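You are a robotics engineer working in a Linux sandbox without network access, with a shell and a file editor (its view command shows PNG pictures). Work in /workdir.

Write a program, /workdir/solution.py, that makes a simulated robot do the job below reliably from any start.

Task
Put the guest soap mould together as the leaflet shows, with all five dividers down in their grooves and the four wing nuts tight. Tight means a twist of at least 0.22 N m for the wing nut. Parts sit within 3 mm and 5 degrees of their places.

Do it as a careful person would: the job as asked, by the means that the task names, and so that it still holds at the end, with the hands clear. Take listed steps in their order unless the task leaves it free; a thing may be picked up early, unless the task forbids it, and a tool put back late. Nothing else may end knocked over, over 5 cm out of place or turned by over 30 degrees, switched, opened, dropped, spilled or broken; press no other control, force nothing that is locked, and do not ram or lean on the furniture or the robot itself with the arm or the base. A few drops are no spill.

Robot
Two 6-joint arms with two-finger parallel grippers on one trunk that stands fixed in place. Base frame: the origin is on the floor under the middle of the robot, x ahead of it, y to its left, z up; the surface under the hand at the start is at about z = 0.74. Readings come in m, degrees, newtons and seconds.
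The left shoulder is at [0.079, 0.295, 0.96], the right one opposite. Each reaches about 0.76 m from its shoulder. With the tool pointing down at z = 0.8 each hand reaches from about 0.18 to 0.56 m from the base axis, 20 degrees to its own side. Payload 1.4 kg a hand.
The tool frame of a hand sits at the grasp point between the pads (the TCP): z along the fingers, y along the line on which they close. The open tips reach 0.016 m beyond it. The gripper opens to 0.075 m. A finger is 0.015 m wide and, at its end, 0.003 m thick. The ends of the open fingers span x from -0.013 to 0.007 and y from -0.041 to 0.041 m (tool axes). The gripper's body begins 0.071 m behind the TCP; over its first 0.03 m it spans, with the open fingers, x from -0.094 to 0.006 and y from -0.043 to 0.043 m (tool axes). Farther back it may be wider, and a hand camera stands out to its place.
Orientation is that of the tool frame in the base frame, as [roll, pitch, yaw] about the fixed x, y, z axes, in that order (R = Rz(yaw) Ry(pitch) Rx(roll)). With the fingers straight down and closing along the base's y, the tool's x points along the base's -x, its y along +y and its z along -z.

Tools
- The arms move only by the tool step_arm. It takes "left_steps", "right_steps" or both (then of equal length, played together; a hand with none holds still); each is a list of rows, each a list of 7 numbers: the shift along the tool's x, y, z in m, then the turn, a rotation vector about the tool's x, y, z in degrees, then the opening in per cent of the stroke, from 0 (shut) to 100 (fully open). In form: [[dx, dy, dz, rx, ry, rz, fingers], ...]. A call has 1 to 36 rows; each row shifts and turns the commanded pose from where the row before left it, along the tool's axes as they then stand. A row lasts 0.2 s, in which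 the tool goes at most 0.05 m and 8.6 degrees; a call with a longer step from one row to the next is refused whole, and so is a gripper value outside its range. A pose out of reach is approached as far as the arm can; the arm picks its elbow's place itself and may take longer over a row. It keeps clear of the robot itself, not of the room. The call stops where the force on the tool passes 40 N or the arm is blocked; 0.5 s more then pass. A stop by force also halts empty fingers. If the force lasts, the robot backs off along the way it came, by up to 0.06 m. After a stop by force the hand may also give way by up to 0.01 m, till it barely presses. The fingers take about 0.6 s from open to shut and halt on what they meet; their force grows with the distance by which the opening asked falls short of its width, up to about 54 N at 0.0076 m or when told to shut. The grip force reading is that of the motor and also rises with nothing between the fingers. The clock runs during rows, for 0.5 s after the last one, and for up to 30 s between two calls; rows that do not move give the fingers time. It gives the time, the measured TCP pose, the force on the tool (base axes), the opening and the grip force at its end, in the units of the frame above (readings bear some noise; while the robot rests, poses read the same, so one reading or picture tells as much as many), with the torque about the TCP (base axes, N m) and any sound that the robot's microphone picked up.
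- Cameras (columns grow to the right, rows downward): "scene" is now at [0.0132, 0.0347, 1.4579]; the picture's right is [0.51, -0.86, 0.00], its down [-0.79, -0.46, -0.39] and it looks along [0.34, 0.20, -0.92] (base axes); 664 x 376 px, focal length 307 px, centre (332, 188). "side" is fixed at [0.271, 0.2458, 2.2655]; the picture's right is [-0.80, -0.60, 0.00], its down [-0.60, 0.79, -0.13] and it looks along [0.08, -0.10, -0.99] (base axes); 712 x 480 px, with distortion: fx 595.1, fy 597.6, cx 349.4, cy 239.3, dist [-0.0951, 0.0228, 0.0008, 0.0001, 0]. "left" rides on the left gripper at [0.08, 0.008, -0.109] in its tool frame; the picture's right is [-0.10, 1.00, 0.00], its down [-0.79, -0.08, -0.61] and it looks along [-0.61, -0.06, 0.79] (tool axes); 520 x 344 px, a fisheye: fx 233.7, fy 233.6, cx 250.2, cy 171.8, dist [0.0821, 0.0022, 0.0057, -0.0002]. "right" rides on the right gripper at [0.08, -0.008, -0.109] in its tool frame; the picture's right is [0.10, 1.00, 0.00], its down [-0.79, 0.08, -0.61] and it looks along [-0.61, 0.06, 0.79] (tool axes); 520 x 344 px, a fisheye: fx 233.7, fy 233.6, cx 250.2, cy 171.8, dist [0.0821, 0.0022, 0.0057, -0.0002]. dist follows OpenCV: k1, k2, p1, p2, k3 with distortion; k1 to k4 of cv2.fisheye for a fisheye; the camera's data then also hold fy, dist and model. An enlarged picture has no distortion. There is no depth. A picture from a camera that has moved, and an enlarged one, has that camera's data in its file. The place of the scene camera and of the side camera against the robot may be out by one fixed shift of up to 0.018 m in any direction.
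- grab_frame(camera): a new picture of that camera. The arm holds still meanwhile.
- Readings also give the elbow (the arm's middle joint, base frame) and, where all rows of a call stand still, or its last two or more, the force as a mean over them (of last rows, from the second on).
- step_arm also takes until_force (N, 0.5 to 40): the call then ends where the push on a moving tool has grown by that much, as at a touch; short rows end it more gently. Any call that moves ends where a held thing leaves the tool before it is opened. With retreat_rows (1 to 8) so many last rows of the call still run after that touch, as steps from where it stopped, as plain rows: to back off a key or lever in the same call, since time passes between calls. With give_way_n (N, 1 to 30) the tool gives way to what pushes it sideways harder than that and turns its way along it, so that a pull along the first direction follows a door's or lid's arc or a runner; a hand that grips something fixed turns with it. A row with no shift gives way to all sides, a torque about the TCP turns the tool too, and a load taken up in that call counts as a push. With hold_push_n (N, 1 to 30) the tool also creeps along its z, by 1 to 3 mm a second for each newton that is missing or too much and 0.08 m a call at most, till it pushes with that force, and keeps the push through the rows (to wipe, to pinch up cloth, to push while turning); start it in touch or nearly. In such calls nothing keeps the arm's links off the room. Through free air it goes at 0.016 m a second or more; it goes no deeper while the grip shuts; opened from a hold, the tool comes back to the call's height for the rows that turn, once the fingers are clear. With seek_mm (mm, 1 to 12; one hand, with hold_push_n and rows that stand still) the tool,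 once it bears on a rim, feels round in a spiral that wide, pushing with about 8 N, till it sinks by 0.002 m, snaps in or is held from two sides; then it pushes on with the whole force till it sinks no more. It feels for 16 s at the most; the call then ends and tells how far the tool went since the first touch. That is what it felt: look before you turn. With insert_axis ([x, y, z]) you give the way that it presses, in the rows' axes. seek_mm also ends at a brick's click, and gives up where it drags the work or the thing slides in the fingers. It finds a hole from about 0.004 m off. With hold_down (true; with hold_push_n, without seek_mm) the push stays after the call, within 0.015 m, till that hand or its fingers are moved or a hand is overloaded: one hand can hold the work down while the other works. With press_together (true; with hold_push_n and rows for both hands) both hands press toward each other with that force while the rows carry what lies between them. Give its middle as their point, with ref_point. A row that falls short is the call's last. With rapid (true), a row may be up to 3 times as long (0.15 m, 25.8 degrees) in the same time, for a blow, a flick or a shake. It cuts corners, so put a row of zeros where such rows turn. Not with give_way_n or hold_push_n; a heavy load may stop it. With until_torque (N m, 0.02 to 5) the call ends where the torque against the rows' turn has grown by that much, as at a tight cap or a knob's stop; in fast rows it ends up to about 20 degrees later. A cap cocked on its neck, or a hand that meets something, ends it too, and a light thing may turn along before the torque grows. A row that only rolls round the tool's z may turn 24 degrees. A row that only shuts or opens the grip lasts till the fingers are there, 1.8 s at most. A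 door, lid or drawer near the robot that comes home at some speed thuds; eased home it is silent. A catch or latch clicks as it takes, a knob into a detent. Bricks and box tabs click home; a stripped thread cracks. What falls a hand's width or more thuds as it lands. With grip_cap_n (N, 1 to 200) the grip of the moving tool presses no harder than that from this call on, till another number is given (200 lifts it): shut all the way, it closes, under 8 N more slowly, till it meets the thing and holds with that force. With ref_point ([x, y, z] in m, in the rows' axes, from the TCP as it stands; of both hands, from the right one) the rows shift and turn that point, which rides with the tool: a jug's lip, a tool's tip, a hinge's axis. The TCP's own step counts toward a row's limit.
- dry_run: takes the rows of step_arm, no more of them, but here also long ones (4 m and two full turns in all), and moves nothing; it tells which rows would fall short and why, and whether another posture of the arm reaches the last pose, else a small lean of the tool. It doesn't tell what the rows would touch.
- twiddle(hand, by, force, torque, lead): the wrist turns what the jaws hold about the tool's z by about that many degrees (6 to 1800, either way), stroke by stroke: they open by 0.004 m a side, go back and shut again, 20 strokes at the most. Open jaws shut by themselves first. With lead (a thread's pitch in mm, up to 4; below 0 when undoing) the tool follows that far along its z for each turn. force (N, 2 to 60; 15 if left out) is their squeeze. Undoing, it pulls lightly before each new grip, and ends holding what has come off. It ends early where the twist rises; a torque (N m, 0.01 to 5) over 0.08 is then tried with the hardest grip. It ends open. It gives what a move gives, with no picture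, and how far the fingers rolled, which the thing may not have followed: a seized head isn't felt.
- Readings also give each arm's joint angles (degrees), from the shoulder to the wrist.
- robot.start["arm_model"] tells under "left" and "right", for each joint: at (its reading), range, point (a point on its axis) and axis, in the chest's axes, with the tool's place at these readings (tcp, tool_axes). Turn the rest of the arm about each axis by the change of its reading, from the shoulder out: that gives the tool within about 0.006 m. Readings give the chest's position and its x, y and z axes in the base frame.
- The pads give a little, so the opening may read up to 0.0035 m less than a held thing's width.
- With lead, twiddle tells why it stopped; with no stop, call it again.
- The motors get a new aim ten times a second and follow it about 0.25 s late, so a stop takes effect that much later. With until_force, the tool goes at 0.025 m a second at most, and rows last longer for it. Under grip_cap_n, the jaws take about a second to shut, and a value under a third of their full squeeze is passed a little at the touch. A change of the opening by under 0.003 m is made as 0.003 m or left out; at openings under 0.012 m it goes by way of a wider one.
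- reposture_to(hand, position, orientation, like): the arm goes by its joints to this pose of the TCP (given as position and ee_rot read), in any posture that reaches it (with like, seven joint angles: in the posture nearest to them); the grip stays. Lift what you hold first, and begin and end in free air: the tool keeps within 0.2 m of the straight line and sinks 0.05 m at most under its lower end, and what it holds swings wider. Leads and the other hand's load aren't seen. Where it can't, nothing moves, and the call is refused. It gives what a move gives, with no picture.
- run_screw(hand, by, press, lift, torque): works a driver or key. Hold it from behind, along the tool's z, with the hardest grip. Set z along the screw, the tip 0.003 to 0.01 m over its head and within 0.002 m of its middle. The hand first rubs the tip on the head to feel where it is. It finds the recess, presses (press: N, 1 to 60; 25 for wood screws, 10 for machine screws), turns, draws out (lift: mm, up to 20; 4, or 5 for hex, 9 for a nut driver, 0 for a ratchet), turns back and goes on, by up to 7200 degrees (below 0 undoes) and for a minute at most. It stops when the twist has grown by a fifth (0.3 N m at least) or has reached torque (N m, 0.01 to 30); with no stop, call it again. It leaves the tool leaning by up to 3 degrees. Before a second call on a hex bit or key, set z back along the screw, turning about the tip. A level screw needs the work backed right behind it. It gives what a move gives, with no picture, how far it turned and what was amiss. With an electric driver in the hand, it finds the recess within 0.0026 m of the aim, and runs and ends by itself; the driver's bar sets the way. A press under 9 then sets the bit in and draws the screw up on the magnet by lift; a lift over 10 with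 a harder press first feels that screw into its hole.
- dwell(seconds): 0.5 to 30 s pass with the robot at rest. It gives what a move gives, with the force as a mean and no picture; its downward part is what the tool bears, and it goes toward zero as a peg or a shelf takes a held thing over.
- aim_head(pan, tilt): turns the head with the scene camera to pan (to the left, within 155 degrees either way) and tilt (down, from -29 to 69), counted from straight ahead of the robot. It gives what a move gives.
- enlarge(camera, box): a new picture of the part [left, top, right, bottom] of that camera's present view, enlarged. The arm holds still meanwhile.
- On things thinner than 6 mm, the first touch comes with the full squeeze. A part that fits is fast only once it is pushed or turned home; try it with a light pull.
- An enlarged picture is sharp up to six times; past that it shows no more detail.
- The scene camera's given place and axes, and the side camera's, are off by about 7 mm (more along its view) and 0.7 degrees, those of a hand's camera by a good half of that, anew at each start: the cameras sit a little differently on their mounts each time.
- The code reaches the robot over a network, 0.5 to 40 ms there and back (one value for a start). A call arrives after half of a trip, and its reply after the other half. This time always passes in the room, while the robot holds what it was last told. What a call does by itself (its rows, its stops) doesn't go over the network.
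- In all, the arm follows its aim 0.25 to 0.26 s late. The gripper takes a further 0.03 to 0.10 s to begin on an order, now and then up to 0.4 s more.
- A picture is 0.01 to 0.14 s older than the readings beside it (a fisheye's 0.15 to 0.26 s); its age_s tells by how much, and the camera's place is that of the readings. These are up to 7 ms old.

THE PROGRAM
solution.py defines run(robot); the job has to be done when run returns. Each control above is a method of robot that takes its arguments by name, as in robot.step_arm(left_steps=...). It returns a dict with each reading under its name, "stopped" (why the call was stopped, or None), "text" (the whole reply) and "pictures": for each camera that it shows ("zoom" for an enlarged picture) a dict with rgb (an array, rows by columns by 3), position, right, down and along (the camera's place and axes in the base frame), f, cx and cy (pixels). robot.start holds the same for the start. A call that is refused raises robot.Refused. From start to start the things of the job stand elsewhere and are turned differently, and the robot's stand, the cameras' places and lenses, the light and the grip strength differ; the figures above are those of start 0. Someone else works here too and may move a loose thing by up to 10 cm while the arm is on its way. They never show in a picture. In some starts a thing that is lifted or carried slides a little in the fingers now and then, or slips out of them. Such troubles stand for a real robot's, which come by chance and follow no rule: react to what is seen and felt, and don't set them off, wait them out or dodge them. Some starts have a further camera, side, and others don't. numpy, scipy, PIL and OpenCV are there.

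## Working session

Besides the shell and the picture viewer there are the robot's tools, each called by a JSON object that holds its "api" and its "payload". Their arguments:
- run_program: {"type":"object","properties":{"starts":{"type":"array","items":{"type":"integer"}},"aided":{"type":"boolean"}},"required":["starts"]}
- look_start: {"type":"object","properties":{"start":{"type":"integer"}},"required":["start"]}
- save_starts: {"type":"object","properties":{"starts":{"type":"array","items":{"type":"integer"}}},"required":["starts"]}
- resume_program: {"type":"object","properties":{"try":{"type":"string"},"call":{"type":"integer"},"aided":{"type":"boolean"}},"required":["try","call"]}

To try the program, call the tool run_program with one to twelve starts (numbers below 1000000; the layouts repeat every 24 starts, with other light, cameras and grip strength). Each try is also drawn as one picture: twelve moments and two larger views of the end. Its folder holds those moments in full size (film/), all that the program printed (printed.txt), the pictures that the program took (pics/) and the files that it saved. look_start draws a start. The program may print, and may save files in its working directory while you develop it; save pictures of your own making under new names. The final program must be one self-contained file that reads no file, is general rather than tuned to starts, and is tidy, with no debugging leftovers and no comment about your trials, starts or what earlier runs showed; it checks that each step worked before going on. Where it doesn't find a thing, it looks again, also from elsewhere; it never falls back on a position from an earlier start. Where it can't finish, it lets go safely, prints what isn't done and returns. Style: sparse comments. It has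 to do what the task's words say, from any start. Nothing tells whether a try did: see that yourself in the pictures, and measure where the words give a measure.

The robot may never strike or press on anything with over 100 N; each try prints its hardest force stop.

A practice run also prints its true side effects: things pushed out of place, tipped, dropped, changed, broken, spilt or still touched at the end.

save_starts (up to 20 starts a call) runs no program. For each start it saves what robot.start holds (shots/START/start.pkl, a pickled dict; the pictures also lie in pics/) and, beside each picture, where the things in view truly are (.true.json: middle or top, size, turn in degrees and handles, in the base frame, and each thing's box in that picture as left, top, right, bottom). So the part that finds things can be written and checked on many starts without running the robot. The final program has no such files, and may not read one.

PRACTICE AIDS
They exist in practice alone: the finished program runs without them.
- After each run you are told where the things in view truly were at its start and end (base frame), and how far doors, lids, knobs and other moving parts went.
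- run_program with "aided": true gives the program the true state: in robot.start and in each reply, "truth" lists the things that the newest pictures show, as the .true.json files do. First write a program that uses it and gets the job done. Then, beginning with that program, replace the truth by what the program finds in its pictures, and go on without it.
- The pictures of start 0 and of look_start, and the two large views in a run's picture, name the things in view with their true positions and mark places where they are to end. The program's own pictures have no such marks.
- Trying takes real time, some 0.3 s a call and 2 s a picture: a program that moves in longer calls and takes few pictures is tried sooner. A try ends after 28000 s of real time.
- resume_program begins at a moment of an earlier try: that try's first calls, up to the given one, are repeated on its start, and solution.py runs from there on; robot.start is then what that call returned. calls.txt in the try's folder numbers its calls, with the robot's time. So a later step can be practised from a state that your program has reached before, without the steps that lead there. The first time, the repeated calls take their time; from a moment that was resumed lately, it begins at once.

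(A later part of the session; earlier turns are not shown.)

```bash
cd /workdir; cat src/g_survey.py
```

```text
# ---------------------------------------------------------------- the view from the head

CELL = 2 * MM
CORNER = np.array([-0.1, -0.6])
CELLS = CORNER + CELL * np.moveaxis(np.mgrid[:560, :750], 0, -1)
COUNTS = dict(base=1, long=2, short=2, yellow=2, blue=3, bar=2, nut=4)
SLIDING = sigmas(4, 4, 0.01, 0.01, 0.01, 3)


def lookup(image, X):
    index = ((X[..., :2] - CORNER) / CELL + 0.5).astype(int)
    return image[np.clip(index[..., 0], 0, image.shape[0] - 1), np.clip(index[..., 1], 0, image.shape[1] - 1)]


def fill(image, uv, value):
    cv2.fillConvexPoly(image, cv2.convexHull((np.clip(uv, -9999, 9999) * 16).astype(np.int32)), value, shift=4)


def paint(image, X, value):
    fill(image, (X[:, 1::-1] - CORNER[::-1]) / CELL, value)


def disc(radius):
    n = int(round(radius / CELL))
    return (np.hypot(*np.mgrid[-n:n + 1, -n:n + 1]) <= n + 0.45).astype(np.uint8)


def depth_inside(mask):
    return cv2.distanceTransform(mask.astype(np.uint8), cv2.DIST_L2, 5) * CELL


def rectangles(field, length, width, most=6):
    """Flat poses at which a rectangle of this size best matches the field, with their scores."""
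    every = 1 + int(width / 0.04)
    seeds = CELLS[::every, ::every][field[::every, ::every] > 0.4]
    seeds = seeds[::1 + len(seeds) // 6000]
    if not len(seeds):
        return []
    xs, out = np.linspace(-0.47, 0.47, 12) * length, 3 * MM + every * CELL
    inner = [(x, y * max(width / 2 - CELL * every, 0)) for x in xs for y in (-1, 1)]
    sides = [(x, y * (width / 2 + out)) for x in xs for y in (-1, 1)]
    ends = [(x * (length / 2 + out), y * width) for x in (-1, 1) for y in (-0.3, 0, 0.3)]
    points = np.array(inner + sides + ends)
    weights = np.r_[[1 / 24] * 24, [-0.6 / 24] * 24, [-0.4 / 6] * 6]
    yaws = np.arange(0, 180, 3 if width > 8 * MM else 1.5) * DEG
    scores = np.array([lookup(field, seeds[:, None] + points @ rot(yaw * UP)[:2, :2].T) @ weights for yaw in yaws])
    yaws, scores = yaws[scores.argmax(0)], scores.max(0)
    found = []
    while len(found) < most and scores.max() > 0.3:
        k = scores.argmax()
        T = flat(*seeds[k], yaws[k])
        found.append((T, scores[k]))
        local = np.abs((seeds - seeds[k]) @ T[:2, :2])
        scores[(local[:, 0] < 0.6 * length) & (local[:, 1] < width / 2 + out)] = 0
    return found


class Survey:
    """Finds the parts, the table top and what else stands on it."""

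    def __init__(self, eyes):
        self.eyes, self.parts = eyes, eyes.parts
        self.mount, self.head = np.eye(4), None

    def look(self, pan, tilt):
        if self.head != (pan, tilt):
            self.eyes.robot.aim_head(pan=pan, tilt=tilt)
            self.head = pan, tilt
        whole = self.eyes.picture("scene")
        w, h = whole.size // 3
        canvas = np.zeros((3 * whole.size[1], 3 * whole.size[0], 3), np.float32)
        focal, centre = 3 * whole.focal, 3 * whole.centre + 1
        for box in [(i * w, j * h, i * w + w + 1, j * h + h + 1) for j in range(3) for i in range(3)]:
            tile = self.eyes.robot.enlarge(camera="scene", box=[int(v) for v in box])["pictures"]["zoom"]
            k = focal[0] / tile["f"]
            M = np.c_[k * np.eye(2), centre - k * (np.array([tile["cx"], tile["cy"]]) - 0.5)]
            cv2.warpAffine(tile["rgb"].astype(np.float32), M, canvas.shape[1::-1], canvas, cv2.INTER_LINEAR, cv2.BORDER_TRANSPARENT)
        self.picture = Picture(dict(tile, rgb=canvas, f=focal[0], cx=centre[0] + 0.5, cy=centre[1] + 0.5), whole.hue)
        self.camera = Node(whole.given @ self.mount)
        self.view = View(self.camera, [self.picture], [body for arm in self.eyes.arms for body in arm.bodies])

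    def pixels(self, X):
        return self.picture.project(apply(inv(self.camera.T), X))

    def from_above(self, image, z):
        uv = self.pixels(np.dstack([CELLS, np.full(CELLS.shape[:2], TABLE + z)])).astype(np.float32)
        return cv2.remap(image, uv[..., 0], uv[..., 1], cv2.INTER_LINEAR)

    def colours(self, z):
        return self.picture.classify(self.from_above(self.picture.rgb, z))

    def footprints(self, colour, low, high):
        """Where an upright column of this colour could stand, apart from the parts already found."""
        colours = [YELLOW, WOOD] if colour == YELLOW else [colour]
        field = np.min([self.colours(z)[..., colours].sum(-1) for z in np.linspace(low, high, 2 + int((high - low) / 0.014))], 0)
        for part in self.parts:
            if part.shape.colour in colours:
                paint(field, apply(part.world, part.shape.hull.corners), 0.0)
        return field * self.table

    def find_table(self):
        green = cv2.morphologyEx((self.colours(0)[..., GREEN] > 0.6).astype(np.uint8), cv2.MORPH_OPEN, disc(5 * MM))
        count, labels, stats, _ = cv2.connectedComponentsWithStats(cv2.dilate(green, disc(14 * MM)))
        if count < 2:
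            raise Trouble("the table is not in view")
        spots = CELLS[(labels == 1 + stats[1:, cv2.CC_STAT_AREA].argmax()) & (green > 0)]
        self.table, lower_rim = np.zeros_like(green), np.zeros_like(green)
        paint(self.table, spots, 1)
        paint(lower_rim, spots + 0.035 * (spots - self.camera.T[:2, 3]), 1)
        self.table &= lower_rim

    def match(self, part, reaches=(5, 3, 2, 1)):
        """Fits a part that lies on the table, and tells how well its outline agrees with the picture."""
        start = part.T
        Fit([self.view], [part], {part: level(part, SLIDING)}, self.parts, reaches)
        found = part.T
        support = Fit([self.view], [part], {part: (level(part, SLIDING + sigmas(0, 0, 12, 0.5, 0.5, 0)), start)}, self.parts, (4, 2, 1)).support(part)[0]
        part.T = found
        return support

    def find(self, kind):
        shape = SHAPES[kind]
        length, width, height = shape.size
        field = self.footprints(shape.colour, height - 0.003 if kind == "base" else 0.004, height - 0.003)
        found = []
        for T, score in rectangles(field, length, width):
            part = Part(kind, T)
            support = self.match(part)
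            if kind in WALLS and groove_side(self.view, part, self.parts) < 0:
                part.T = part.T @ turn(z=np.pi)
            if support > 0.35:
                found.append((score + support, part))
        missing = COUNTS[kind] - len(self.eyes.of(kind))
        self.parts += [part for _, part in sorted(found, key=lambda f: -f[0])[:missing]]

    def unexplained(self, z):
        """The cells that show neither the table nor a known part."""
        known = np.zeros(self.picture.rgb.shape[:2], np.uint8)
        for part in self.parts:
            for solid in part.shape.solids:
                fill(known, self.pixels(apply(part.world, solid.corners)), 1)
        known = self.from_above(cv2.dilate(known, np.ones((7, 7), np.uint8)), z)
        return (self.colours(z)[..., GREEN] < 0.35) & (known == 0) & (self.table > 0)

    def find_nuts(self):
        odd = self.unexplained(6 * MM).astype(np.uint8)
        count, labels, stats, _ = cv2.connectedComponentsWithStats(cv2.dilate(odd, disc(2 * MM)))
        found = []
        for i in range(1, count):
            spots = CELLS[(labels == i) & (odd > 0)] if max(stats[i, 2:4]) * CELL < 0.055 else []
            if len(spots) > 12:
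                nut = Part("nut", flat(*spots.mean(0), 0))
                score = search(self.view, nut, self.parts, [turn(z=a * DEG) for a in range(0, 180, 10)], grid(0.009, 0.009, 0, MM), MM)
                if score > 0.24:
                    found.append((score + min(len(spots), 50) / 200, nut))
        self.parts += [nut for _, nut in sorted(found, key=lambda f: -f[0])[:COUNTS["nut"] - len(self.eyes.of("nut"))]]

    def find_rack(self):
        """Any one divider suggests places for the full rack; the best of them is fitted with all five."""
        kinds = ["yellow"] * 2 + ["blue"] * 3
        ys = RACK_PITCH * np.arange(2, -3, -1)
        fields = {kind: self.footprints(SHAPES[kind].colour, 0.024, 0.053) for kind in DIVIDERS}
        guesses = np.array([T @ turn(z=flip) @ shift(x, -y) for kind, field in fields.items()
                            for T, _ in rectangles(field, *SHAPES[kind].size[:2], 3) for flip in (0, np.pi)
                            for y in ys for x in np.arange(-25, 26) * CELL])
        if not len(guesses):
            return
        rows = [(cv2.dilate(fields[kind], disc(CELL)), SHAPES[kind].size[0] / 2, y) for kind, y in zip(kinds, ys)]
        rows += [(self.colours(0.019)[..., BROWN], 0.035, y - RACK_PITCH / 2) for y in ys[:4]]
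        score = 0
        for field, half, y in rows:
            xs = np.r_[np.linspace(-1, 1, 16) * (half - 0.002), np.outer((-1, 1), half + np.array([4, 8, 12]) * MM).ravel()]
            X = guesses[:, None, :3, 3] + np.c_[xs, 0 * xs + y, 0 * xs] @ guesses[:, :3, :3].swapaxes(1, 2)
            score = score + lookup(field, X) @ np.r_[[1 / 16] * 16, [-0.1] * 6]
        if score.max() > 2.5:
            rack = Part("rack", guesses[score.argmax()])
            group = [rack] + [Part(kind, shift(0, y, RACK_FLOOR), rack) for kind, y in zip(kinds, ys)]
            Fit([self.view], group, {rack: SLIDING}, self.parts, (5, 3, 2, 1))
            self.parts += group

    def align(self):
        """The parts' known sizes and the flat table tell the camera's height and tilt."""
        parts = [p for p in self.parts if p.kind != "nut"]
        loose = {p: level(p, SLIDING * (0.3 if p.parent else 3)) for p in parts}
        loose[self.camera] = level(self.camera, sigmas(0.01, 0.01, 12, 0.8, 0.8, 0.01)), self.picture.given
        Fit([self.view], parts, loose, reaches=(4, 3, 2, 1, 1))

    def find_clutter(self):
        """Heights of everything else: pink card lies flat, small things are low, large ones may stand up steeply."""
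        odd = cv2.morphologyEx(self.unexplained(0).astype(np.uint8), cv2.MORPH_OPEN, disc(3 * MM))
        odd = cv2.morphologyEx(odd, cv2.MORPH_CLOSE, disc(8 * MM))
        colours = self.colours(0)
        count, labels, stats, _ = cv2.connectedComponentsWithStats(odd)
        height = np.where(depth_inside(1 - self.table) > 0.04, 0.05, 0.0)
        for i in range(1, count):
            blob = labels == i
            if stats[i, cv2.CC_STAT_AREA] * CELL ** 2 < 0.008:
                height[blob] = 0.035
            else:
                pink = cv2.blur(colours[..., OTHER], (15, 15)) > 0.5
                height[blob] = np.where(pink, 0.008, 0.02 + 3 * depth_inside(blob & ~pink | (self.table == 0)))[blob]
        x, y = np.moveaxis(CELLS, -1, 0)
        height[(x < 0.167) & (np.abs(y) < 0.44)] = 0.115
        height[np.hypot(x, y) < 0.06] = 0.7
        for arm in self.eyes.arms:
            height[np.linalg.norm(CELLS - arm.chain.root[:2], axis=-1) < 0.085] = 0.35
        self.clutter = (TABLE + np.minimum(height, 0.7)).astype(np.float32)

    def review(self):
        """Lines the camera up with the known parts, follows the base and the rack, and forgets what lies loose."""
        parts = [p for p in self.parts if p.kind != "nut" and (p.parent is None or isinstance(p.parent, Part))]
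        Fit([self.view], parts, {self.camera: level(self.camera, sigmas(3, 3, 3, 0.5, 0.5, 0.5))}, self.parts, (6, 4, 2, 1))
        self.parts[:] = [p for p in self.parts if p.parent is not None or p.kind in ("base", "rack")]
        for root in [p for p in self.parts if p.parent is None]:
            group = [root] + [p for p in self.parts if p.parent is root]
            support = Fit([self.view], group, {root: SLIDING}, self.parts, (4, 2, 1)).support(*group)[0]
            if support < 0.55:
                before = root.T
                search(self.view, root, self.parts, turns_about((0, 0, 0), UP, range(-40, 41, 2)), grid(0.12, 0.12, 0, 3 * MM), 3 * MM)
                if Fit([self.view], group, {root: SLIDING}, self.parts, (4, 2, 1)).support(*group)[0] < support + 0.1:
                    root.T = before
            log("  review", root.kind, support)

    def missing(self):
        return [kind for kind, count in COUNTS.items() if len(self.eyes.of(kind)) < count]

    def run(self, pan=15, tilt=58):
        self.look(pan, tilt)
        first = not self.parts
        if not first:
            self.review()
        self.find_table()
        for kind in self.missing():
            if kind not in ("nut", *DIVIDERS):
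                self.find(kind)
        if not self.eyes.of("rack"):
            self.find_rack()
        if first and self.parts:
            self.align()
            self.find_table()
        self.mount = inv(self.picture.given) @ self.camera.T
        self.find_nuts()
        self.find_clutter()
```

```bash
cd /workdir; cat src/h_plan.py
```

```text
# ---------------------------------------------------------------- planning

def lattice(solid, spacing=9 * MM):
    """Points on the faces of a solid with eight corners."""
    X = solid.corners.reshape(2, 2, 2, 3)
    for _ in range(3):
        X = np.moveaxis(np.linspace(X[0], X[1], 2 + int(np.linalg.norm(X[1] - X[0], axis=-1).max() / spacing)), 0, 2)
    X[1:-1, 1:-1, 1:-1] = np.nan
    return X[np.isfinite(X[..., 0])]


@lru_cache(None)
def hand_skin(opening):
    lens = unit(lattice(box(-1, 1, -1, 1, -1, 1), 0.45)) * 0.022 + (0.08, 0, -0.109)
    points = [lens + (0, y, 0) for y in (-0.008, 0.008)] + [lattice(box(-0.094, 0.006, -0.045, 0.045, -0.069, -0.068))]
    points += [lattice(box(-0.09, 0.03, -0.045, 0.045, -0.2, -0.11), 0.03)]
    points += [lattice(solid) + (0, side * opening / 2, 0) for side in (-1, 1) for solid in FINGERS[side].solids[:3]]
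    points = np.vstack(points)
    return points[np.unique((points / 0.005).round(), axis=0, return_index=True)[1]]


def spread(T, points):
    return points @ T[..., :3, :3].swapaxes(-1, -2) + T[..., None, :3, 3]


class Ground:
    """The height of everything that the hand must keep clear of."""

    def __init__(self, clutter, parts):
        height = np.full(clutter.shape, TABLE, np.float32)
        for X in sorted((apply(p.world, s.corners) for p in parts for s in p.shape.solids), key=lambda X: X[:, 2].max()):
            paint(height, X, X[:, 2].max())
        self.heights = {0: np.maximum(height, clutter)}

    def gap(self, T, points, margin):
        if margin not in self.heights:
            self.heights[margin] = cv2.dilate(self.heights[0], disc(margin))
        X = spread(T, points)
        return (X[..., 2] - lookup(self.heights[margin], X)).min(-1)

    def crowding(self, T, points):
        return np.where(self.gap(T, points, 2 * MM) < 0, np.inf, sum(0.6 * (self.gap(T, points, m * MM) < 0) for m in (6, 12)))


def grips(thickness, opening, alongs, height, leans, yaws=(0, 180)):
    return [(thickness, opening, along, max(height, 1.6 + 5 * np.sin(-lean * DEG)), lean, yaw) for along, lean, yaw in product(alongs, leans, yaws)]


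def both_ways(*offsets):
    return sorted({k * x for x in offsets for k in (1, -1)})


def tipped(tip):
    return turn(z=tip[2]) @ turn(x=tip[0])


class Grasps:
    """Tool poses in a part's frame: the fingertips at `along` toward the camera's side and at `height`, leaning by `lean`.

    Where the hand cannot be set square, the closing jaws tip or swivel the part by one of `tips`.
    """

    def __init__(self, rows, tips=(), swivels=(), tall=0, fussy=1.0):
        self.poses = np.array([turn(z=yaw * DEG) @ shift(-along * MM, 0, height * MM) @ DOWN @ turn(y=lean * DEG) @ shift(z=-TIP)
                               for _, _, along, height, lean, yaw in rows])
        thickness, opening, self.along, _, self.lean, _ = np.array(rows).T
        self.thickness, self.openings, self.tall = thickness * MM, opening * MM, tall * MM
        self.tips = np.array([(a, 0, b) for a in both_ways(0, *tips) for b in both_ways(0, *swivels)]) * DEG
        self.costs = fussy * (((self.along - 8) / 45) ** 2 + ((self.lean + 8) / 25) ** 2)

    def opening(self, which, tip=(0, 0, 0)):
        return np.round(self.openings[which] + 1.8 * self.tall * np.sin(abs(tip[0])), 3)


LEANS = (15, 0, -10, -18, -26, -34, -42)
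GRASPS = dict(long=Grasps(grips(18, 30, both_ways(0, 18, 35, 55, 72), 20, LEANS), (10, 20), tall=42),
              short=Grasps(grips(12, 24, both_ways(0, 12, 32, 46), 22, LEANS), (10, 20, 28, 34), tall=42),
              yellow=Grasps(grips(3.2, 15, both_ways(14, 26, 58, 70), 33, LEANS)),
              blue=Grasps(grips(3.2, 15, both_ways(0, 7, 36, 44, 52), 34, LEANS)),
              bar=Grasps(grips(30, 42, both_ways(0, 10, 38, 52), 3, LEANS)),
              nut=Grasps(grips(14.6, 33, [0], 0, (0, -12, -20, -28, -36, -42, -48)) + grips(3.4, 22, [12.5], 9, (0, -12, -20, -28, -36, -42, -48))
                         + grips(34, 48, [-1], 6, (0, -15), (90, 270)) + grips(34, 48, [-5], 6, (-28, -38, -46), (90, 270)), (10, 20), (18, 34), 18),
              stud=Grasps(grips(6, 24, [0], 0, (0, -15, -28, -38), range(0, 360, 20)), fussy=0.3))

STUDS = [np.array([x, y, STUD_TOP]) for x in (-STUD_X, STUD_X) for y in (-STUD_Y, STUD_Y)]
SLOTS = dict(long=[flat(0, -STUD_Y, 0, PLATE), flat(0, STUD_Y, np.pi, PLATE)],
             short=[flat(k * END_X, 0, k * np.pi / 2, PLATE) for k in (-1, 1)],
             yellow=[flat(0, k * CELL_Y, 0, PLATE) for k in (-1, 1)],
             blue=[flat(k * CELL_X, 0, np.pi / 2, PLATE) for k in (0, -1, 1)],
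             bar=[flat(k * STUD_X, 0, np.pi / 2, PLATE + WALL_H) for k in (-1, 1)],
             nut=[flat(x, y, 0, PLATE + WALL_H + BAR_H) for x, y, _ in STUDS])
ENTRY = dict(long=STUD_TOP - PLATE, short=WALL_H, yellow=WALL_H, blue=SHAPES["yellow"].size[2],
             bar=STUD_TOP - PLATE - WALL_H, nut=STUD_TOP - PLATE - WALL_H - BAR_H)
RELAY = 3.0


def approaches(kind):
    """For each way round that a part may sit in its slot, the poses that the arm must manage with it."""
    above = shift(z=ENTRY[kind] + 0.012)
    if kind == "nut":
        return np.array([[above @ turn(z=a * DEG)] + [turn(z=(a - b) * DEG) for b in range(0, 181, 45)] for a in range(0, 180, 12)])
    return np.array([[turn(z=a), above @ turn(z=a)] for a in ((0,) if kind in WALLS else (0, np.pi))])


def flats(x, y, yaw):
    T = np.tile(np.eye(4), np.shape(x) + (1, 1))
    T[..., 0, 0] = T[..., 1, 1] = np.cos(yaw)
    T[..., 1, 0], T[..., 0, 1] = np.sin(yaw), -np.sin(yaw)
    T[..., 0, 3], T[..., 1, 3], T[..., 2, 3] = x, y, TABLE
    return T


def outline(kind):
    corners = np.c_[rectangle(*SHAPES[kind].size[:2]), [0.001] * 4]
    return np.vstack([np.linspace(p, q, 1 + int(np.linalg.norm(q - p) / 0.012), False) for p, q in zip(corners, np.roll(corners, -1, 0))])


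class Move:
    """One arm takes a part with a grasp, tipped if need be, and sets it down at a pose."""

    def __init__(self, cost, part, arm, grasp, tip, goal, slot=None):
        self.cost, self.part, self.arm, self.grasp, self.tip, self.goal, self.slot = cost, part, arm, grasp, tip, goal, slot
        self.origin, self.tries = part.world, 0


class Planner:
    def __init__(self, arms, survey):
        self.arms, self.survey, self.parts = arms, survey, survey.parts
        self.failures = {kind: np.zeros((2, len(grasps.costs))) for kind, grasps in GRASPS.items()}

    def ground(self, *without, also=()):
        return Ground(self.survey.clutter, [p for p in self.parts if p not in without] + list(also))

    def discourage(self, move):
        """Makes grasps like that of a move that failed a little dearer."""
        grasps = GRASPS[move.part.kind]
        alike = (grasps.along == grasps.along[move.grasp]) * 0.3 + (grasps.lean == grasps.lean[move.grasp]) * 0.3
        self.failures[move.part.kind][self.arms.index(move.arm)] += 0.2 + alike

    def stances(self, kind, poses, ground=None, tip=(0, 0, 0), which=slice(None), dip=0.0):
        """Costs by arm, case and grasp of holding a part at all the poses of a case."""
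        T = poses[..., None, :, :, :] @ GRASPS[kind].poses[which, None]
        costs = np.array([arm.effort(T).max(-1) for arm in self.arms])
        if dip:
            costs = np.maximum(costs, [arm.effort(T[..., -1, :, :] @ shift(z=0.02) @ turn(y=dip)) for arm in self.arms])
        if ground:
            openings = GRASPS[kind].opening(which, tip)
            for opening in set(openings):
                ok = np.isfinite(costs).any(0) & (openings == opening)
                costs[:, ok] += ground.crowding(T[ok][:, slice(None) if kind == "nut" else slice(1)], hand_skin(opening)).max(-1)
        return costs

    def picks(self, part, ground):
        """Costs by arm and grasp of taking the part from where it is, and by how much it must be tipped."""
        grasps, costs = GRASPS[part.kind], []
        for tip in grasps.tips:
            T = part.world @ tipped(tip)
            extra = abs(tip[0]) / (8 * DEG) + tip.any() + np.where(grasps.thickness < 5 * MM, abs(tip[2]) / (30 * DEG), np.inf if tip[2] else 0)
            costs.append(self.stances(part.kind, np.array([T, shift(z=0.025) @ T]), ground, tip) + extra)
        return np.min(costs, 0) + 0.3 * grasps.costs + self.failures[part.kind], grasps.tips[np.argmin(costs, 0)]

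    def fittings(self, kind, slots, ground=None):
        """Costs by arm, slot, way round and grasp of putting a part into slots."""
        grasps = GRASPS[kind]
        which = np.flatnonzero((grasps.lean > -35) & ((grasps.along == 0) | (kind != "nut")))
        poses = slots[..., None, None, :, :] @ approaches(kind)
        costs = np.full((2,) + poses.shape[:-3] + grasps.costs.shape, np.inf)
        costs[..., which] = self.stances(kind, poses, ground, which=which, dip=7 * DEG * (kind in ("short", *DIVIDERS))) + grasps.costs[which]
        return costs

    def options(self, kind, picks, fittings):
        """The cost of each slot for a part, directly or by way of the table."""
        direct = (picks.reshape((2,) + (1,) * (fittings.ndim - 2) + (-1,)) + fittings).min((0, -1, -2))
        return direct if kind in DIVIDERS else np.minimum(direct, picks.min() + fittings.min((0, -1, -2)) + RELAY)

    def next_move(self, parts, slots):
        """Shares the slots (a dict of poses) out among the parts, and plans the move that comes first."""
        kind, names = parts[0].kind, list(slots)
        picks = [self.picks(part, self.ground(part)) for part in parts]
        fittings = self.fittings(kind, np.array([slots[name] for name in names]), self.ground())
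        table = np.minimum([self.options(kind, costs, fittings) for costs, _ in picks], 99)
        for i, j in sorted(zip(*linear_sum_assignment(table)), key=lambda pair: table[pair]):
            total = picks[i][0][:, None] + fittings[:, j]
            a, way, g = np.unravel_index(total.argmin(), total.shape)
            direct = Move(total.min(), parts[i], self.arms[a], g, picks[i][1][a, g], slots[names[j]] @ approaches(kind)[way, int(kind == "nut")], names[j])
            moves = [direct] if direct.cost <= table[i, j] + 1e-6 or kind in DIVIDERS else [direct, self.relay(parts[i], fittings[:, j].min(1))]
            best = min(moves, key=lambda move: move.cost)
            if not np.isfinite(best.cost) and kind not in DIVIDERS and np.isfinite(fittings[:, j].min()) and picks[i][0].min() > 1.5:
                best = self.relay(parts[i], np.tile(2 * GRASPS[kind].costs, (2, 1)))
            if np.isfinite(best.cost):
                return best
        raise Stuck(f"no way to bring a {parts[0].shape.name} to its place")

    def retightening(self, nut):
        fittings = self.fittings("nut", nut.parent.world @ SLOTS["nut"][nut.slot], self.ground(nut))
        a, way, g = np.unravel_index(fittings.argmin(), fittings.shape)
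        if not np.isfinite(fittings.min()):
            raise Stuck("a wing nut on its stud is out of reach")
        return Move(fittings.min(), nut, self.arms[a], g, None, nut.parent.world @ SLOTS["nut"][nut.slot] @ approaches("nut")[way, 1], nut.slot)

    def relay(self, part, onward, keep_out=None, coming=()):
        """Plans a move to a free spot from which the part can be taken with a grasp that is cheap in `onward`."""
        kind, ground = part.kind, self.ground(part, also=coming)
        picks, tips = self.picks(part, self.ground(part))
        inland = depth_inside(self.survey.table)
        x, y, yaw = np.meshgrid(np.arange(0.2, 0.6, 0.015), np.arange(-0.45, 0.65, 0.015), np.arange(0, 360, 15 + 15 * (kind == "nut")) * DEG)
        spots = flats(*(v[lookup(inland, np.stack([x, y], -1)) > 0.03] for v in (x, y, yaw)))
        rim = outline(kind)
        spots = spots[ground.gap(spots, rim[::5], 0.014) > 0]
        spots = spots[(ground.gap(spots, rim, 0.014) > 0) & (lookup(inland, spread(spots, rim)).min(-1) > 0.012)]
        if keep_out is not None:
            spots = spots[~lookup(keep_out, spread(spots, rim)).any(-1)]
        extra = 2 * np.linalg.norm(spots[:, :2, 3] - part.middle[:2], axis=1) + RELAY + 0.7 * (ground.gap(spots, rim, 0.028) < 0)
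        extra += 20 * np.maximum(0.06 - lookup(inland, spots[:, :3, 3]), 0)
        legs = [(costs, np.unique(np.argsort(costs, 1)[:, :14])) for costs in (picks, onward + 0.3 * GRASPS[kind].costs)]

        def judge(spots, ground):
            cases = np.stack([spots, shift(z=0.03) @ spots], 1) if ground else spots[:, None]
            return [self.stances(kind, cases, ground, which=which) + costs[:, None, which] for costs, which in legs]

        order = np.argsort(extra)
        order = np.r_[order[:3000], order[3000::1 + len(order) // 3000]]
        batches = np.array_split(order, 1 + len(order) // 1000)
        bound = extra[order] + np.concatenate([sum(leg.min((0, 2)) for leg in judge(spots[batch], None)) for batch in batches])
        order, bound = order[np.argsort(bound)], np.sort(bound)
        best = Move(np.inf, part, None, 0, None, None)
        for i in range(0, min(len(order), 1500), 60):
            if not bound[i] < best.cost - 1:
                break
            batch = order[i:i + 60]
            there, back = judge(spots[batch], ground)
            total = extra[batch] + there.min((0, 2)) + back.min((0, 2))
            k = total.argmin()
            a, g = np.unravel_index(there[:, k].argmin(), there[:, k].shape)
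            if total[k] < best.cost:
                best = Move(total[k], part, self.arms[a], legs[0][1][g], tips[a, legs[0][1][g]], spots[batch[k]])
        return best

    def convenience(self, places, todo, ground=None):
        """What the rest of the job would cost with the base at each of these places."""
        if len(places) > 60:
            return np.concatenate([self.convenience(places[i:i + 60], todo, ground) for i in range(0, len(places), 60)])
        total = np.zeros(len(places))
        for kind, (picks, slots) in sorted(todo.items(), key=lambda item: item[0] != "nut"):
            ok = np.isfinite(total)
            fittings = self.fittings(kind, places[ok, None] @ np.array([SLOTS[kind][i] for i in slots]), ground)
            if kind in ("nut", "bar") or not picks:
                total[ok] += fittings.min((0, -1, -2)).sum(-1)
            else:
                table = np.array([self.options(kind, costs, fittings) for costs in picks])
                total[ok] += (table.min(0).sum(-1) + table.min(-1).sum(0)) / 2 * (1.5 if kind in DIVIDERS else 1)
        return total

    def corridor(self, base, place):
        mask = np.zeros(self.survey.table.shape, np.uint8)
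        paint(mask, np.vstack([apply(T, base.shape.solids[0].corners) for T in (base.world, place)]), 1)
        return cv2.dilate(mask, disc(0.016 if np.any(place != base.world) else CELL)) > 0

    def in_the_way(self, corridor, parts):
        return [p for p in parts if lookup(corridor, apply(p.world, p.shape.rows[::3, :3])).any()]

    def choose_place(self, base, loose, slots):
        """The best place for the base, which may be where it stands."""
        todo = {kind: ([c for c in (self.picks(p, self.ground(*loose))[0] for p in loose if p.kind == kind) if np.isfinite(c.min())], free)
                for kind, free in slots.items() if free}
        mobile = [p for p in self.parts if p is base or p.parent is base or (p in loose and p.parent is None)]
        fixed = self.ground(*mobile)
        inland, rim = depth_inside(self.survey.table), outline("base")
        (x, y), yaw = base.world[:2, 3], yaw_of(base.world)
        steps = np.meshgrid(np.arange(-0.3, 0.065, 0.01), np.arange(-0.16, 0.17, 0.02), np.arange(-20, 21, 10) * DEG)
        dx, dy, dyaw = (v.ravel() for v in steps)
        places = flats(x + dx, y + dy, yaw + dyaw)
        ok = lookup(inland, spread(places, rim)).min(-1) > 0.012
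        for t in (0.35, 0.7, 1):
            ok &= fixed.gap(flats(x + t * dx, y + t * dy, yaw + t * dyaw), rim, 0.02 if t == 1 else 0.01) > 0
        places, moving = places[ok], (2 + 8 * np.hypot(dx, 2 * dy) + np.abs(dyaw) / (15 * DEG))[ok]
        order = np.argsort(moving + self.convenience(places, {"nut": ([], slots["nut"] or [0])}))[:300]
        order = order[np.argsort(moving[order] + self.convenience(places[order], todo))[:100]]
        for i in order:
            moving[i] += sum(1.5 if p.kind in WALLS else 0.8 for p in self.in_the_way(self.corridor(base, places[i]), loose))
        best = (np.inf, base.world)
        for cost, place in [(0, base.world)] + [(moving[i], places[i]) for i in order]:
            if cost + self.convenience(place[None], todo)[0] < best[0] - 0.3:
                later = dict(todo)
                for kind in set(DIVIDERS) & set(todo):
                    later[kind] = [self.picks(p, self.ground(*mobile, *loose, also=[Node(place, MOULD)]))[0] for p in loose if p.kind == kind], slots[kind]
                best = min(best, (cost + self.convenience(place[None], later, fixed)[0], place), key=lambda b: b[0])
        return best[1]

    def clearing(self, base, place, loose):
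        """A move that clears the base's way, or fetches a part that the mould would box in."""
        corridor = self.corridor(base, place)
        keep_out = cv2.dilate(corridor.astype(np.uint8), disc(0.014)) > 0
        for part in loose:
            mould = [Node(place, base.shape if part.kind == "long" else MOULD)]
            if part.parent is None:
                now, later = (self.picks(part, ground)[0].min() for ground in (self.ground(part), self.ground(part, base, also=mould)))
                if later > now + RELAY or self.in_the_way(corridor, [part]):
                    move = self.relay(part, self.fittings(part.kind, place @ np.array(SLOTS[part.kind])).min((1, 2)), keep_out, mould)
                    if np.isfinite(move.cost):
                        return move
        return None

    def next_drag(self, base, place):
        """A few pulls at studs are thought through, with the base pivoting like a trailer; the first is returned."""
        ground, blocked = self.ground(base), self.ground(base, *[p for p in self.parts if p.parent is base])
        inland, rim = depth_inside(self.survey.table), outline("base")
        studs = np.array(STUDS) - (0, 0, 0.018)
        margin = 0.006 if blocked.gap(base.world, rim, 0.008) > 0 else 0.0

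        def remaining(T):
            return np.linalg.norm(apply(T, studs) - apply(place, studs), axis=1).mean()

        beam, best = [(0.0, base.world, None)], (remaining(base.world) - 0.006, None)
        for _ in range(4):
            grown = []
            for spent, T, first in beam:
                for stud in studs:
                    start, way = apply(T, stud), apply(place, stud) - apply(T, stud)
                    for angle, length in product((0, 0.45, -0.45), {min(v, 1.1 * np.linalg.norm(way)) for v in (0.025, 0.05, 0.09)}):
                        pull = rot(angle * UP) @ unit(way) * length
                        if unit(pull) @ unit((start - T[:3, 3]) * (1, 1, 0)) < -0.1:
                            continue
                        path = dragged(T, stud, pull)
                        if blocked.gap(path, rim, margin).min() < 0 or lookup(inland, spread(path, rim)).min() < 0.004:
                            continue
                        ends = np.array([pose(p=start), pose(p=start + pull), pose(p=start + 0.03 * UP)])
                        costs = self.stances("stud", ends, None if first else ground) + GRASPS["stud"].costs
                        a, g = np.unravel_index(costs.argmin(), costs.shape)
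                        if np.isfinite(costs.min()):
                            grown.append((spent + 0.005 + 0.002 * costs.min(), path[-1], first or (self.arms[a], stud, g, pull)))
            beam = sorted(grown, key=lambda b: b[0] + remaining(b[1]))[:10]
            if beam and beam[0][0] + remaining(beam[0][1]) < best[0]:
                best = beam[0][0] + remaining(beam[0][1]), beam[0][2]
        return best[1]


def dragged(T, stud, pull, gyration=0.14, steps=5):
    """The poses of the base while a stud is pulled along a straight line."""
    centre, yaw, path = T[:2, 3].copy(), yaw_of(T), []
    for _ in range(steps):
        lever = np.cross(UP, rot(yaw * UP) @ stud)[:2]
        force = np.linalg.solve(np.eye(2) + np.outer(lever, lever) / gyration ** 2, pull[:2] / steps)
        centre, yaw = centre + force, yaw + lever @ force / gyration ** 2
        path.append((*centre, yaw))
    return flats(*np.transpose(path))
```

```bash
cd /workdir; cat src/i_hands.py
```

```text
# ---------------------------------------------------------------- handling

def parked(arm):
    return np.array([75 * np.sign(arm.chain.root[1]), 0, 83, 97, 0, 0]) * DEG


class Hands:
    def __init__(self, robot):
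        self.robot = robot
        self.arms = [Arm(robot, hand) for hand in HANDS]
        self.eyes = Eyes(robot, self.arms)
        self.parts = self.eyes.parts
        self.survey = Survey(self.eyes)
        self.planner = Planner(self.arms, self.survey)
        self.working, self.thread, self.calibrated = None, None, []

    @property
    def base(self):
        return self.eyes.of("base")[0]

    def route(self, arm, goal):
        """Poses that lead to the goal, no higher than it takes to clear everything on the way."""
        ground = self.planner.ground(arm.held)
        body = hand_skin(round(max(arm.width, arm.opening), 3))
        if arm.held:
            body = np.vstack([body, apply(arm.held.T, lattice(arm.held.shape.block(), 0.015))])
        best = (np.inf, None)
        for radii in ((0, 1), (0.26, 0.46), (0.26, 0.40), (0.3, 0.34)):
            stops = []
            for T in (arm.tool.T, goal):
                out = (T[:3, 3] - arm.chain.root) * (1, 1, 0)
                stops.append(pose(p=unit(out) * np.clip(np.linalg.norm(out), *radii) - out) @ T)
            knots = arm.chain.angles(np.array([arm.tool.T, *stops, goal]))
            path = [knots[0]]
            for a, b in zip(knots, knots[1:]):
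                path += list(np.linspace(a, b, 1 + int(np.ceil(2.5 * arm.strides(a, b, 0.6) - 0.01)))[1:])
            poses = np.array([arm.chain.pose(q) for q in path])
            lift = np.maximum(0.014 - ground.gap(poses, body, 0.014), 0)
            lift = np.array([lift[max(i - 2, 0):i + 3].max() for i in range(len(lift))])
            lift = np.minimum(np.maximum.accumulate(lift), np.maximum.accumulate(lift[::-1])[::-1])
            poses[:, 2, 3] += lift
            q, spare = arm.chain.solve(poses)
            strain = np.maximum(arm.chain.limits[:, 0] - q, q - np.minimum(arm.chain.limits[:, 1], FOLDED + 5 * DEG)).max() + 3 * DEG
            cost = lift.max() + 0.0003 * len(path) + 4 * max(-spare.min(), 0) + 2 * max(strain, 0)
            best = min(best, (cost, poses), key=lambda b: b[0])
        if best[0] > 0.3:
            raise Trouble("the way is blocked")
        return best[1]

    def travel(self, arm, goal):
        poses = self.route(arm, goal)
        arm.along([poses[0]], 0.012, list(poses[2:-1:2]) + [poses[-1]], [goal])
        arm.trim(goal, 0.35)

    def park(self):
        if self.working:
            self.travel(self.working, self.working.chain.pose(parked(self.working)))
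        self.working = None

    def use(self, arm):
        if self.working is not arm:
            self.park()
            self.working = arm
        if arm not in self.calibrated:
            self.calibrate(arm)
            self.calibrated.append(arm)

    def calibrate(self, arm):
        """Looks at the fingertips and the table from a few postures."""
        toward = self.base.world[:2, 3] - arm.chain.root[:2]
        mounted = seen = 0
        arm.opening = STROKE
        for swing, twist_, lean in ((-5, 0, -15), (10, 45, 0), (-15, -45, 0), (20, 0, 0), (0, 20, -25), (-30, 0, 0)):
            angle = np.arctan2(toward[1], toward[0]) + swing * DEG * np.sign(arm.chain.root[1]) * -1
            spot = arm.chain.root[:2] + 0.39 * np.array([np.cos(angle), np.sin(angle)])
            self.travel(arm, flat(*spot, angle + twist_ * DEG, TABLE + 0.16) @ DOWN @ turn(y=lean * DEG))
            mounted = mounted or self.eyes.calibrate_mount(arm)
            if mounted:
                self.eyes.fit(arm, self.eyes.view(arm), {p: level(p, DISTURBED * 0.5) for p in self.parts if p.parent is None}, (6, 4, 2, 1))
                seen += 1
            if seen == 3:
                return
        if not seen:
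            raise Trouble(f"the {arm.hand} camera does not show the fingertips")

    def spot(self, arm, part, wide):
        """Looks at a part on the table or in the rack from close by."""
        view = self.eyes.view(arm, [part.middle] * (part.kind == "nut"))
        root = part.parent or part
        if part.kind == "nut":
            self.eyes.fit(arm, view)
            angles, span, step = (range(-90, 90, 6), 0.012, MM) if wide else (range(-8, 9, 2), 0.003, 0.5 * MM)
            score = search(view, part, self.parts, [turn(z=a * DEG) for a in angles], grid(span, span, 0, step), step)
            support, count = self.eyes.fit(arm, view, reaches=(1, 0.5)).support(part)
            log("  spot nut %.2f %.2f/%d" % (score, support, count))
        else:
            fit = self.eyes.fit(arm, view, {root: level(root, DISTURBED)} if wide else None, (8, 5, 3, 2, 1, 0.5) if wide else (3, 2, 1, 0.5))
            support, count = fit.support(part)
            log("  spot %.2f/%d across %.2f/%d" % (support, count, *fit.support(part, across=True)), part.kind in WALLS and groove_side(view, part, self.parts))
        if support < 0.45 or count < 15:
            raise Lost(f"the {part.shape.name} is not where it was")
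        return view

    def reach(self, arm, T, within):
        arm.glide(T, 0.006)
        arm.trim(T, 0.35)
        e = arm.error(T)
        arm.settle(T, within, 2)
        log("   reach", e / U, arm.error(T) / U, arm.force)
        return np.all(np.abs(arm.error(T)) < 2 * within)

    def take(self, move):
        """Picks a part up, unless a close look shows that it faces the other way."""
        part, arm, grasps = move.part, move.arm, GRASPS[move.part.kind]
        self.use(arm)
        grip = tipped(move.tip) @ grasps.poses[move.grasp]
        rise = part.shape.size[2] - apply(grasps.poses[move.grasp], TIP * UP)[2]
        arm.opening = max(grasps.opening(move.grasp, move.tip), 0.04)
        self.travel(arm, shift(z=rise + 0.03) @ part.world @ grip)
        view = self.spot(arm, part, True)
        if part.kind in WALLS and groove_side(view, part, self.parts) < -0.25:
            part.T = part.T @ turn(z=np.pi)
            return
        arm.opening = grasps.opening(move.grasp, move.tip)
        self.reach(arm, shift(z=rise + 0.007) @ part.world @ grip, sigmas(3, 2.5, 4, 1.5, 1.5, 1.5))
        self.spot(arm, part, False)
        if not self.reach(arm, part.world @ grip, sigmas(2, 1.5, 1.2 if part.kind in ("nut", "bar") else 3.5, 1.5, 1.5, 1.5)):
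            raise Lost(f"the fingers do not get round the {part.shape.name}")
        off = untwist(inv(part.world @ grip) @ arm.tool.T) * (1, 0, 1, 0, 1, 0)
        arm.jaws(0)
        log("took", part.kind, off / U, "width", arm.width, arm.reply[arm.hand + "_grip_force"])
        thickness = grasps.thickness[move.grasp]
        if not max(thickness - 5 * MM, MM) < arm.width < thickness + 2.5 * MM:
            raise Lost(f"the fingers missed the {part.shape.name}")
        move.origin = part.world
        part.parent, part.T, arm.held, arm.grasped = arm.tool, inv(grasps.poses[move.grasp] @ twist(off)), part, arm.width
        part.gripped = part.T
        arm.glide(shift(z=0.02) @ arm.tool.T, 0.005)

    def let_go(self, move, parent=None):
        move.arm.held = None
        move.part.attach(parent)
        move.arm.jaws(GRASPS[move.part.kind].opening(move.grasp))

    def study(self, arm, details=()):
        """Looks at the part in the hand, which may have slid, together with what lies below it."""
        part = arm.held
        view = self.eyes.view(arm, details)
        before = part.T
        pivot = apply(inv(part.T), 0.6 * TIP * UP)
        span, step = (0.004, 0.5 * MM) if part.kind == "nut" else (0.02, MM)
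        search(view, part, [part], turns_about(pivot, (0, 1, 0), np.arange(-15, 15.1, 1.5)), grid(span, 0, 0.3 * span + 2 * MM, step), step,
               -(part.kind == "nut"), 0.25, 0.07)
        slid = untwist(inv(before) @ part.T)
        if np.any(np.abs(slid) > sigmas(4.5, 9, 3.5, 9, 3.5, 9)):
            log("  SLID", slid / U)
            part.gripped = part.T
        else:
            part.T = before
        expected = part.gripped @ twist(untwist(inv(part.gripped) @ part.T) * (1, 0, 1, 0, 1, 0))
        fit = self.eyes.fit(arm, view, {part: (sigmas(2, 0.3, 1.0, 0.4, 1.5, 0.5), expected)}, (3, 2, 1, 0.5))
        log("  study", slid[::2] / U[::2], "across %.2f/%d" % fit.support(part, across=True))
        return fit

    def face(self, arm, details):
        """Studies the held part over the mould, and makes sure that the mould is there."""
        support, count = self.study(arm, details).support(self.base, *[p for p in self.parts if p.parent is self.base])
        log("  mould %.2f/%d" % (support, count))
        if support < 0.45:
            raise Lost("the mould is not where it was")

    def set_down(self, move):
        arm, part = move.arm, move.part
        self.travel(arm, shift(z=0.016) @ move.goal @ inv(part.T))
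        self.study(arm, [part.middle] * (part.kind == "nut"))
        self.reach(arm, shift(z=0.006) @ move.goal @ inv(part.T), sigmas(3, 3, 3, 1, 1, 2))
        arm.glide(shift(z=-0.003) @ move.goal @ inv(part.T), 0.003)
        arm.wait()
        log("set down", untwist(inv(move.goal) @ part.world) / U)
        self.let_go(move)
        part.T = flat(*part.T[:2, 3], yaw_of(part.T))
        arm.glide(shift(z=part.shape.size[2] + 0.01) @ arm.tool.T, 0.008)

    def drag(self, arm, stud, grasp, pull):
        self.use(arm)
        grip = GRASPS["stud"].poses[grasp]

        def at(z=0.0):
            return pose(p=apply(self.base.world, stud) + z * UP) @ grip

        arm.opening = 0.04
        self.travel(arm, at(0.04))
        self.spot(arm, self.base, True)
        arm.opening = GRASPS["stud"].opening(grasp)
        self.reach(arm, at(0.024), sigmas(2, 2, 3, 2, 2, 2))
        self.reach(arm, at(), sigmas(1.5, 2, 3, 2, 2, 2))
        arm.jaws(0)
        if arm.width < 2 * MM:
            raise Lost("the fingers missed the stud")
        start = arm.tool.T
        arm.glide(pose(p=pull + 0.008 * unit(pull)) @ start, 0.006)
        arm.wait()
        log("dragged", pull / MM, (arm.tool.T - start)[:3, 3] / MM, "width", arm.width, "force", arm.force)
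        arm.shake(arm.tool.T, 1.2)
        self.base.T = expected = dragged(self.base.T, stud, (arm.tool.T - start)[:3, 3])[-1]
        arm.jaws(GRASPS["stud"].opening(grasp))
        arm.glide(shift(z=0.045) @ arm.tool.T)
        view = self.eyes.view(arm)
        search(view, self.base, self.parts, turns_about(stud, UP, range(-16, 17)), grid(0.008, 0.008, 0, 2 * MM), 2 * MM)
        support, count = self.eyes.fit(arm, view, {self.base: level(self.base, DISTURBED)}).support(self.base)
        log("   base off model", untwist(inv(expected) @ self.base.T) / U, support, count)
        if support < 0.45:
            raise Lost("the base did not follow")

    def insert(self, move):
        arm, part = move.arm, move.part
        mating = Mating(self.eyes, move)
        self.travel(arm, mating.hover())
        for attempt in range(4):
            arm.shake(mating.hover())
            arm.trim(mating.hover(), 0.7)
            self.face(arm, mating.near_end())
            if mating.enter(attempt):
                break
            mating.withdraw()
        else:
            raise Trouble(f"the {part.shape.name} does not go in")
        part.slot, part.nominal = move.slot, SLOTS[part.kind][move.slot] @ mating.way
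        self.let_go(move, self.base)
        part.T = seat = inv(self.base.world) @ mating.seat()
        arm.glide(shift(z=0.045) @ arm.tool.T, 0.008)
        view = self.eyes.view(arm)
        self.eyes.fit(arm, view, {part: sigmas(1, 1, 2, 1, 1, 0.5)})
        search(view, part, self.parts, turns_about((0, 0, 0), (0, 1, 0), range(-14, 15)), grid(0, 0, 0.014, MM) + 0.012 * UP, MM, 0, 0.25, 0.07)
        fit = self.eyes.fit(arm, view, {part: sigmas(1, 1, 2, 1, 1, 0.5)}, (2, 1, 0.5))
        ends = apply(inv(seat) @ part.T, np.outer((-0.5, 0.5), (mating.length, 0, 0)))
        log("  placed", part.kind, untwist(inv(part.nominal) @ part.T) / U, ends[:, 2] / MM, "%.2f/%d" % fit.support(part), "across %.2f/%d" % fit.support(part, across=True))
        part.done = ends[:, 2].max() < 4.5 * MM and fit.support(part)[0] > 0.4
        if not part.done:
            part.slot = None
            part.attach(None)

    def screw(self, move):
        """Starts the nut in the hand, or takes up one that is on its stud already, and runs it down until it is tight."""
        arm, nut = move.arm, move.part
        thread = self.thread = Threading(self.eyes, move)
        if arm.held:
            self.travel(arm, thread.aim(14))
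            for attempt in range(4):
                arm.shake(thread.aim(12))
                arm.trim(thread.aim(12), 0.7)
                self.face(arm, [nut.middle])
                if thread.start(attempt):
                    break
            else:
                raise Trouble("the wing nut does not take on its stud")
            nut.slot = move.slot
            thread.swing_back(True)
        else:
            self.use(arm)
            arm.opening = Threading.OPEN
            self.travel(arm, thread.around(35))
            thread.inspect()
            self.reach(arm, thread.around(), sigmas(2, 2, 1.5, 2, 2, 3))
        for stroke in range(20):
            if thread.stroke():
                break
            thread.swing_back(stroke % 4 == 3)
        else:
            raise Trouble("the wing nut does not come tight")
        thread.release()
        arm.wait(3)
        arm.glide(shift(z=0.035) @ arm.tool.T, 0.008)
        thread.inspect()
        nut.done = thread.height < 3 - ENTRY["nut"] / MM
```

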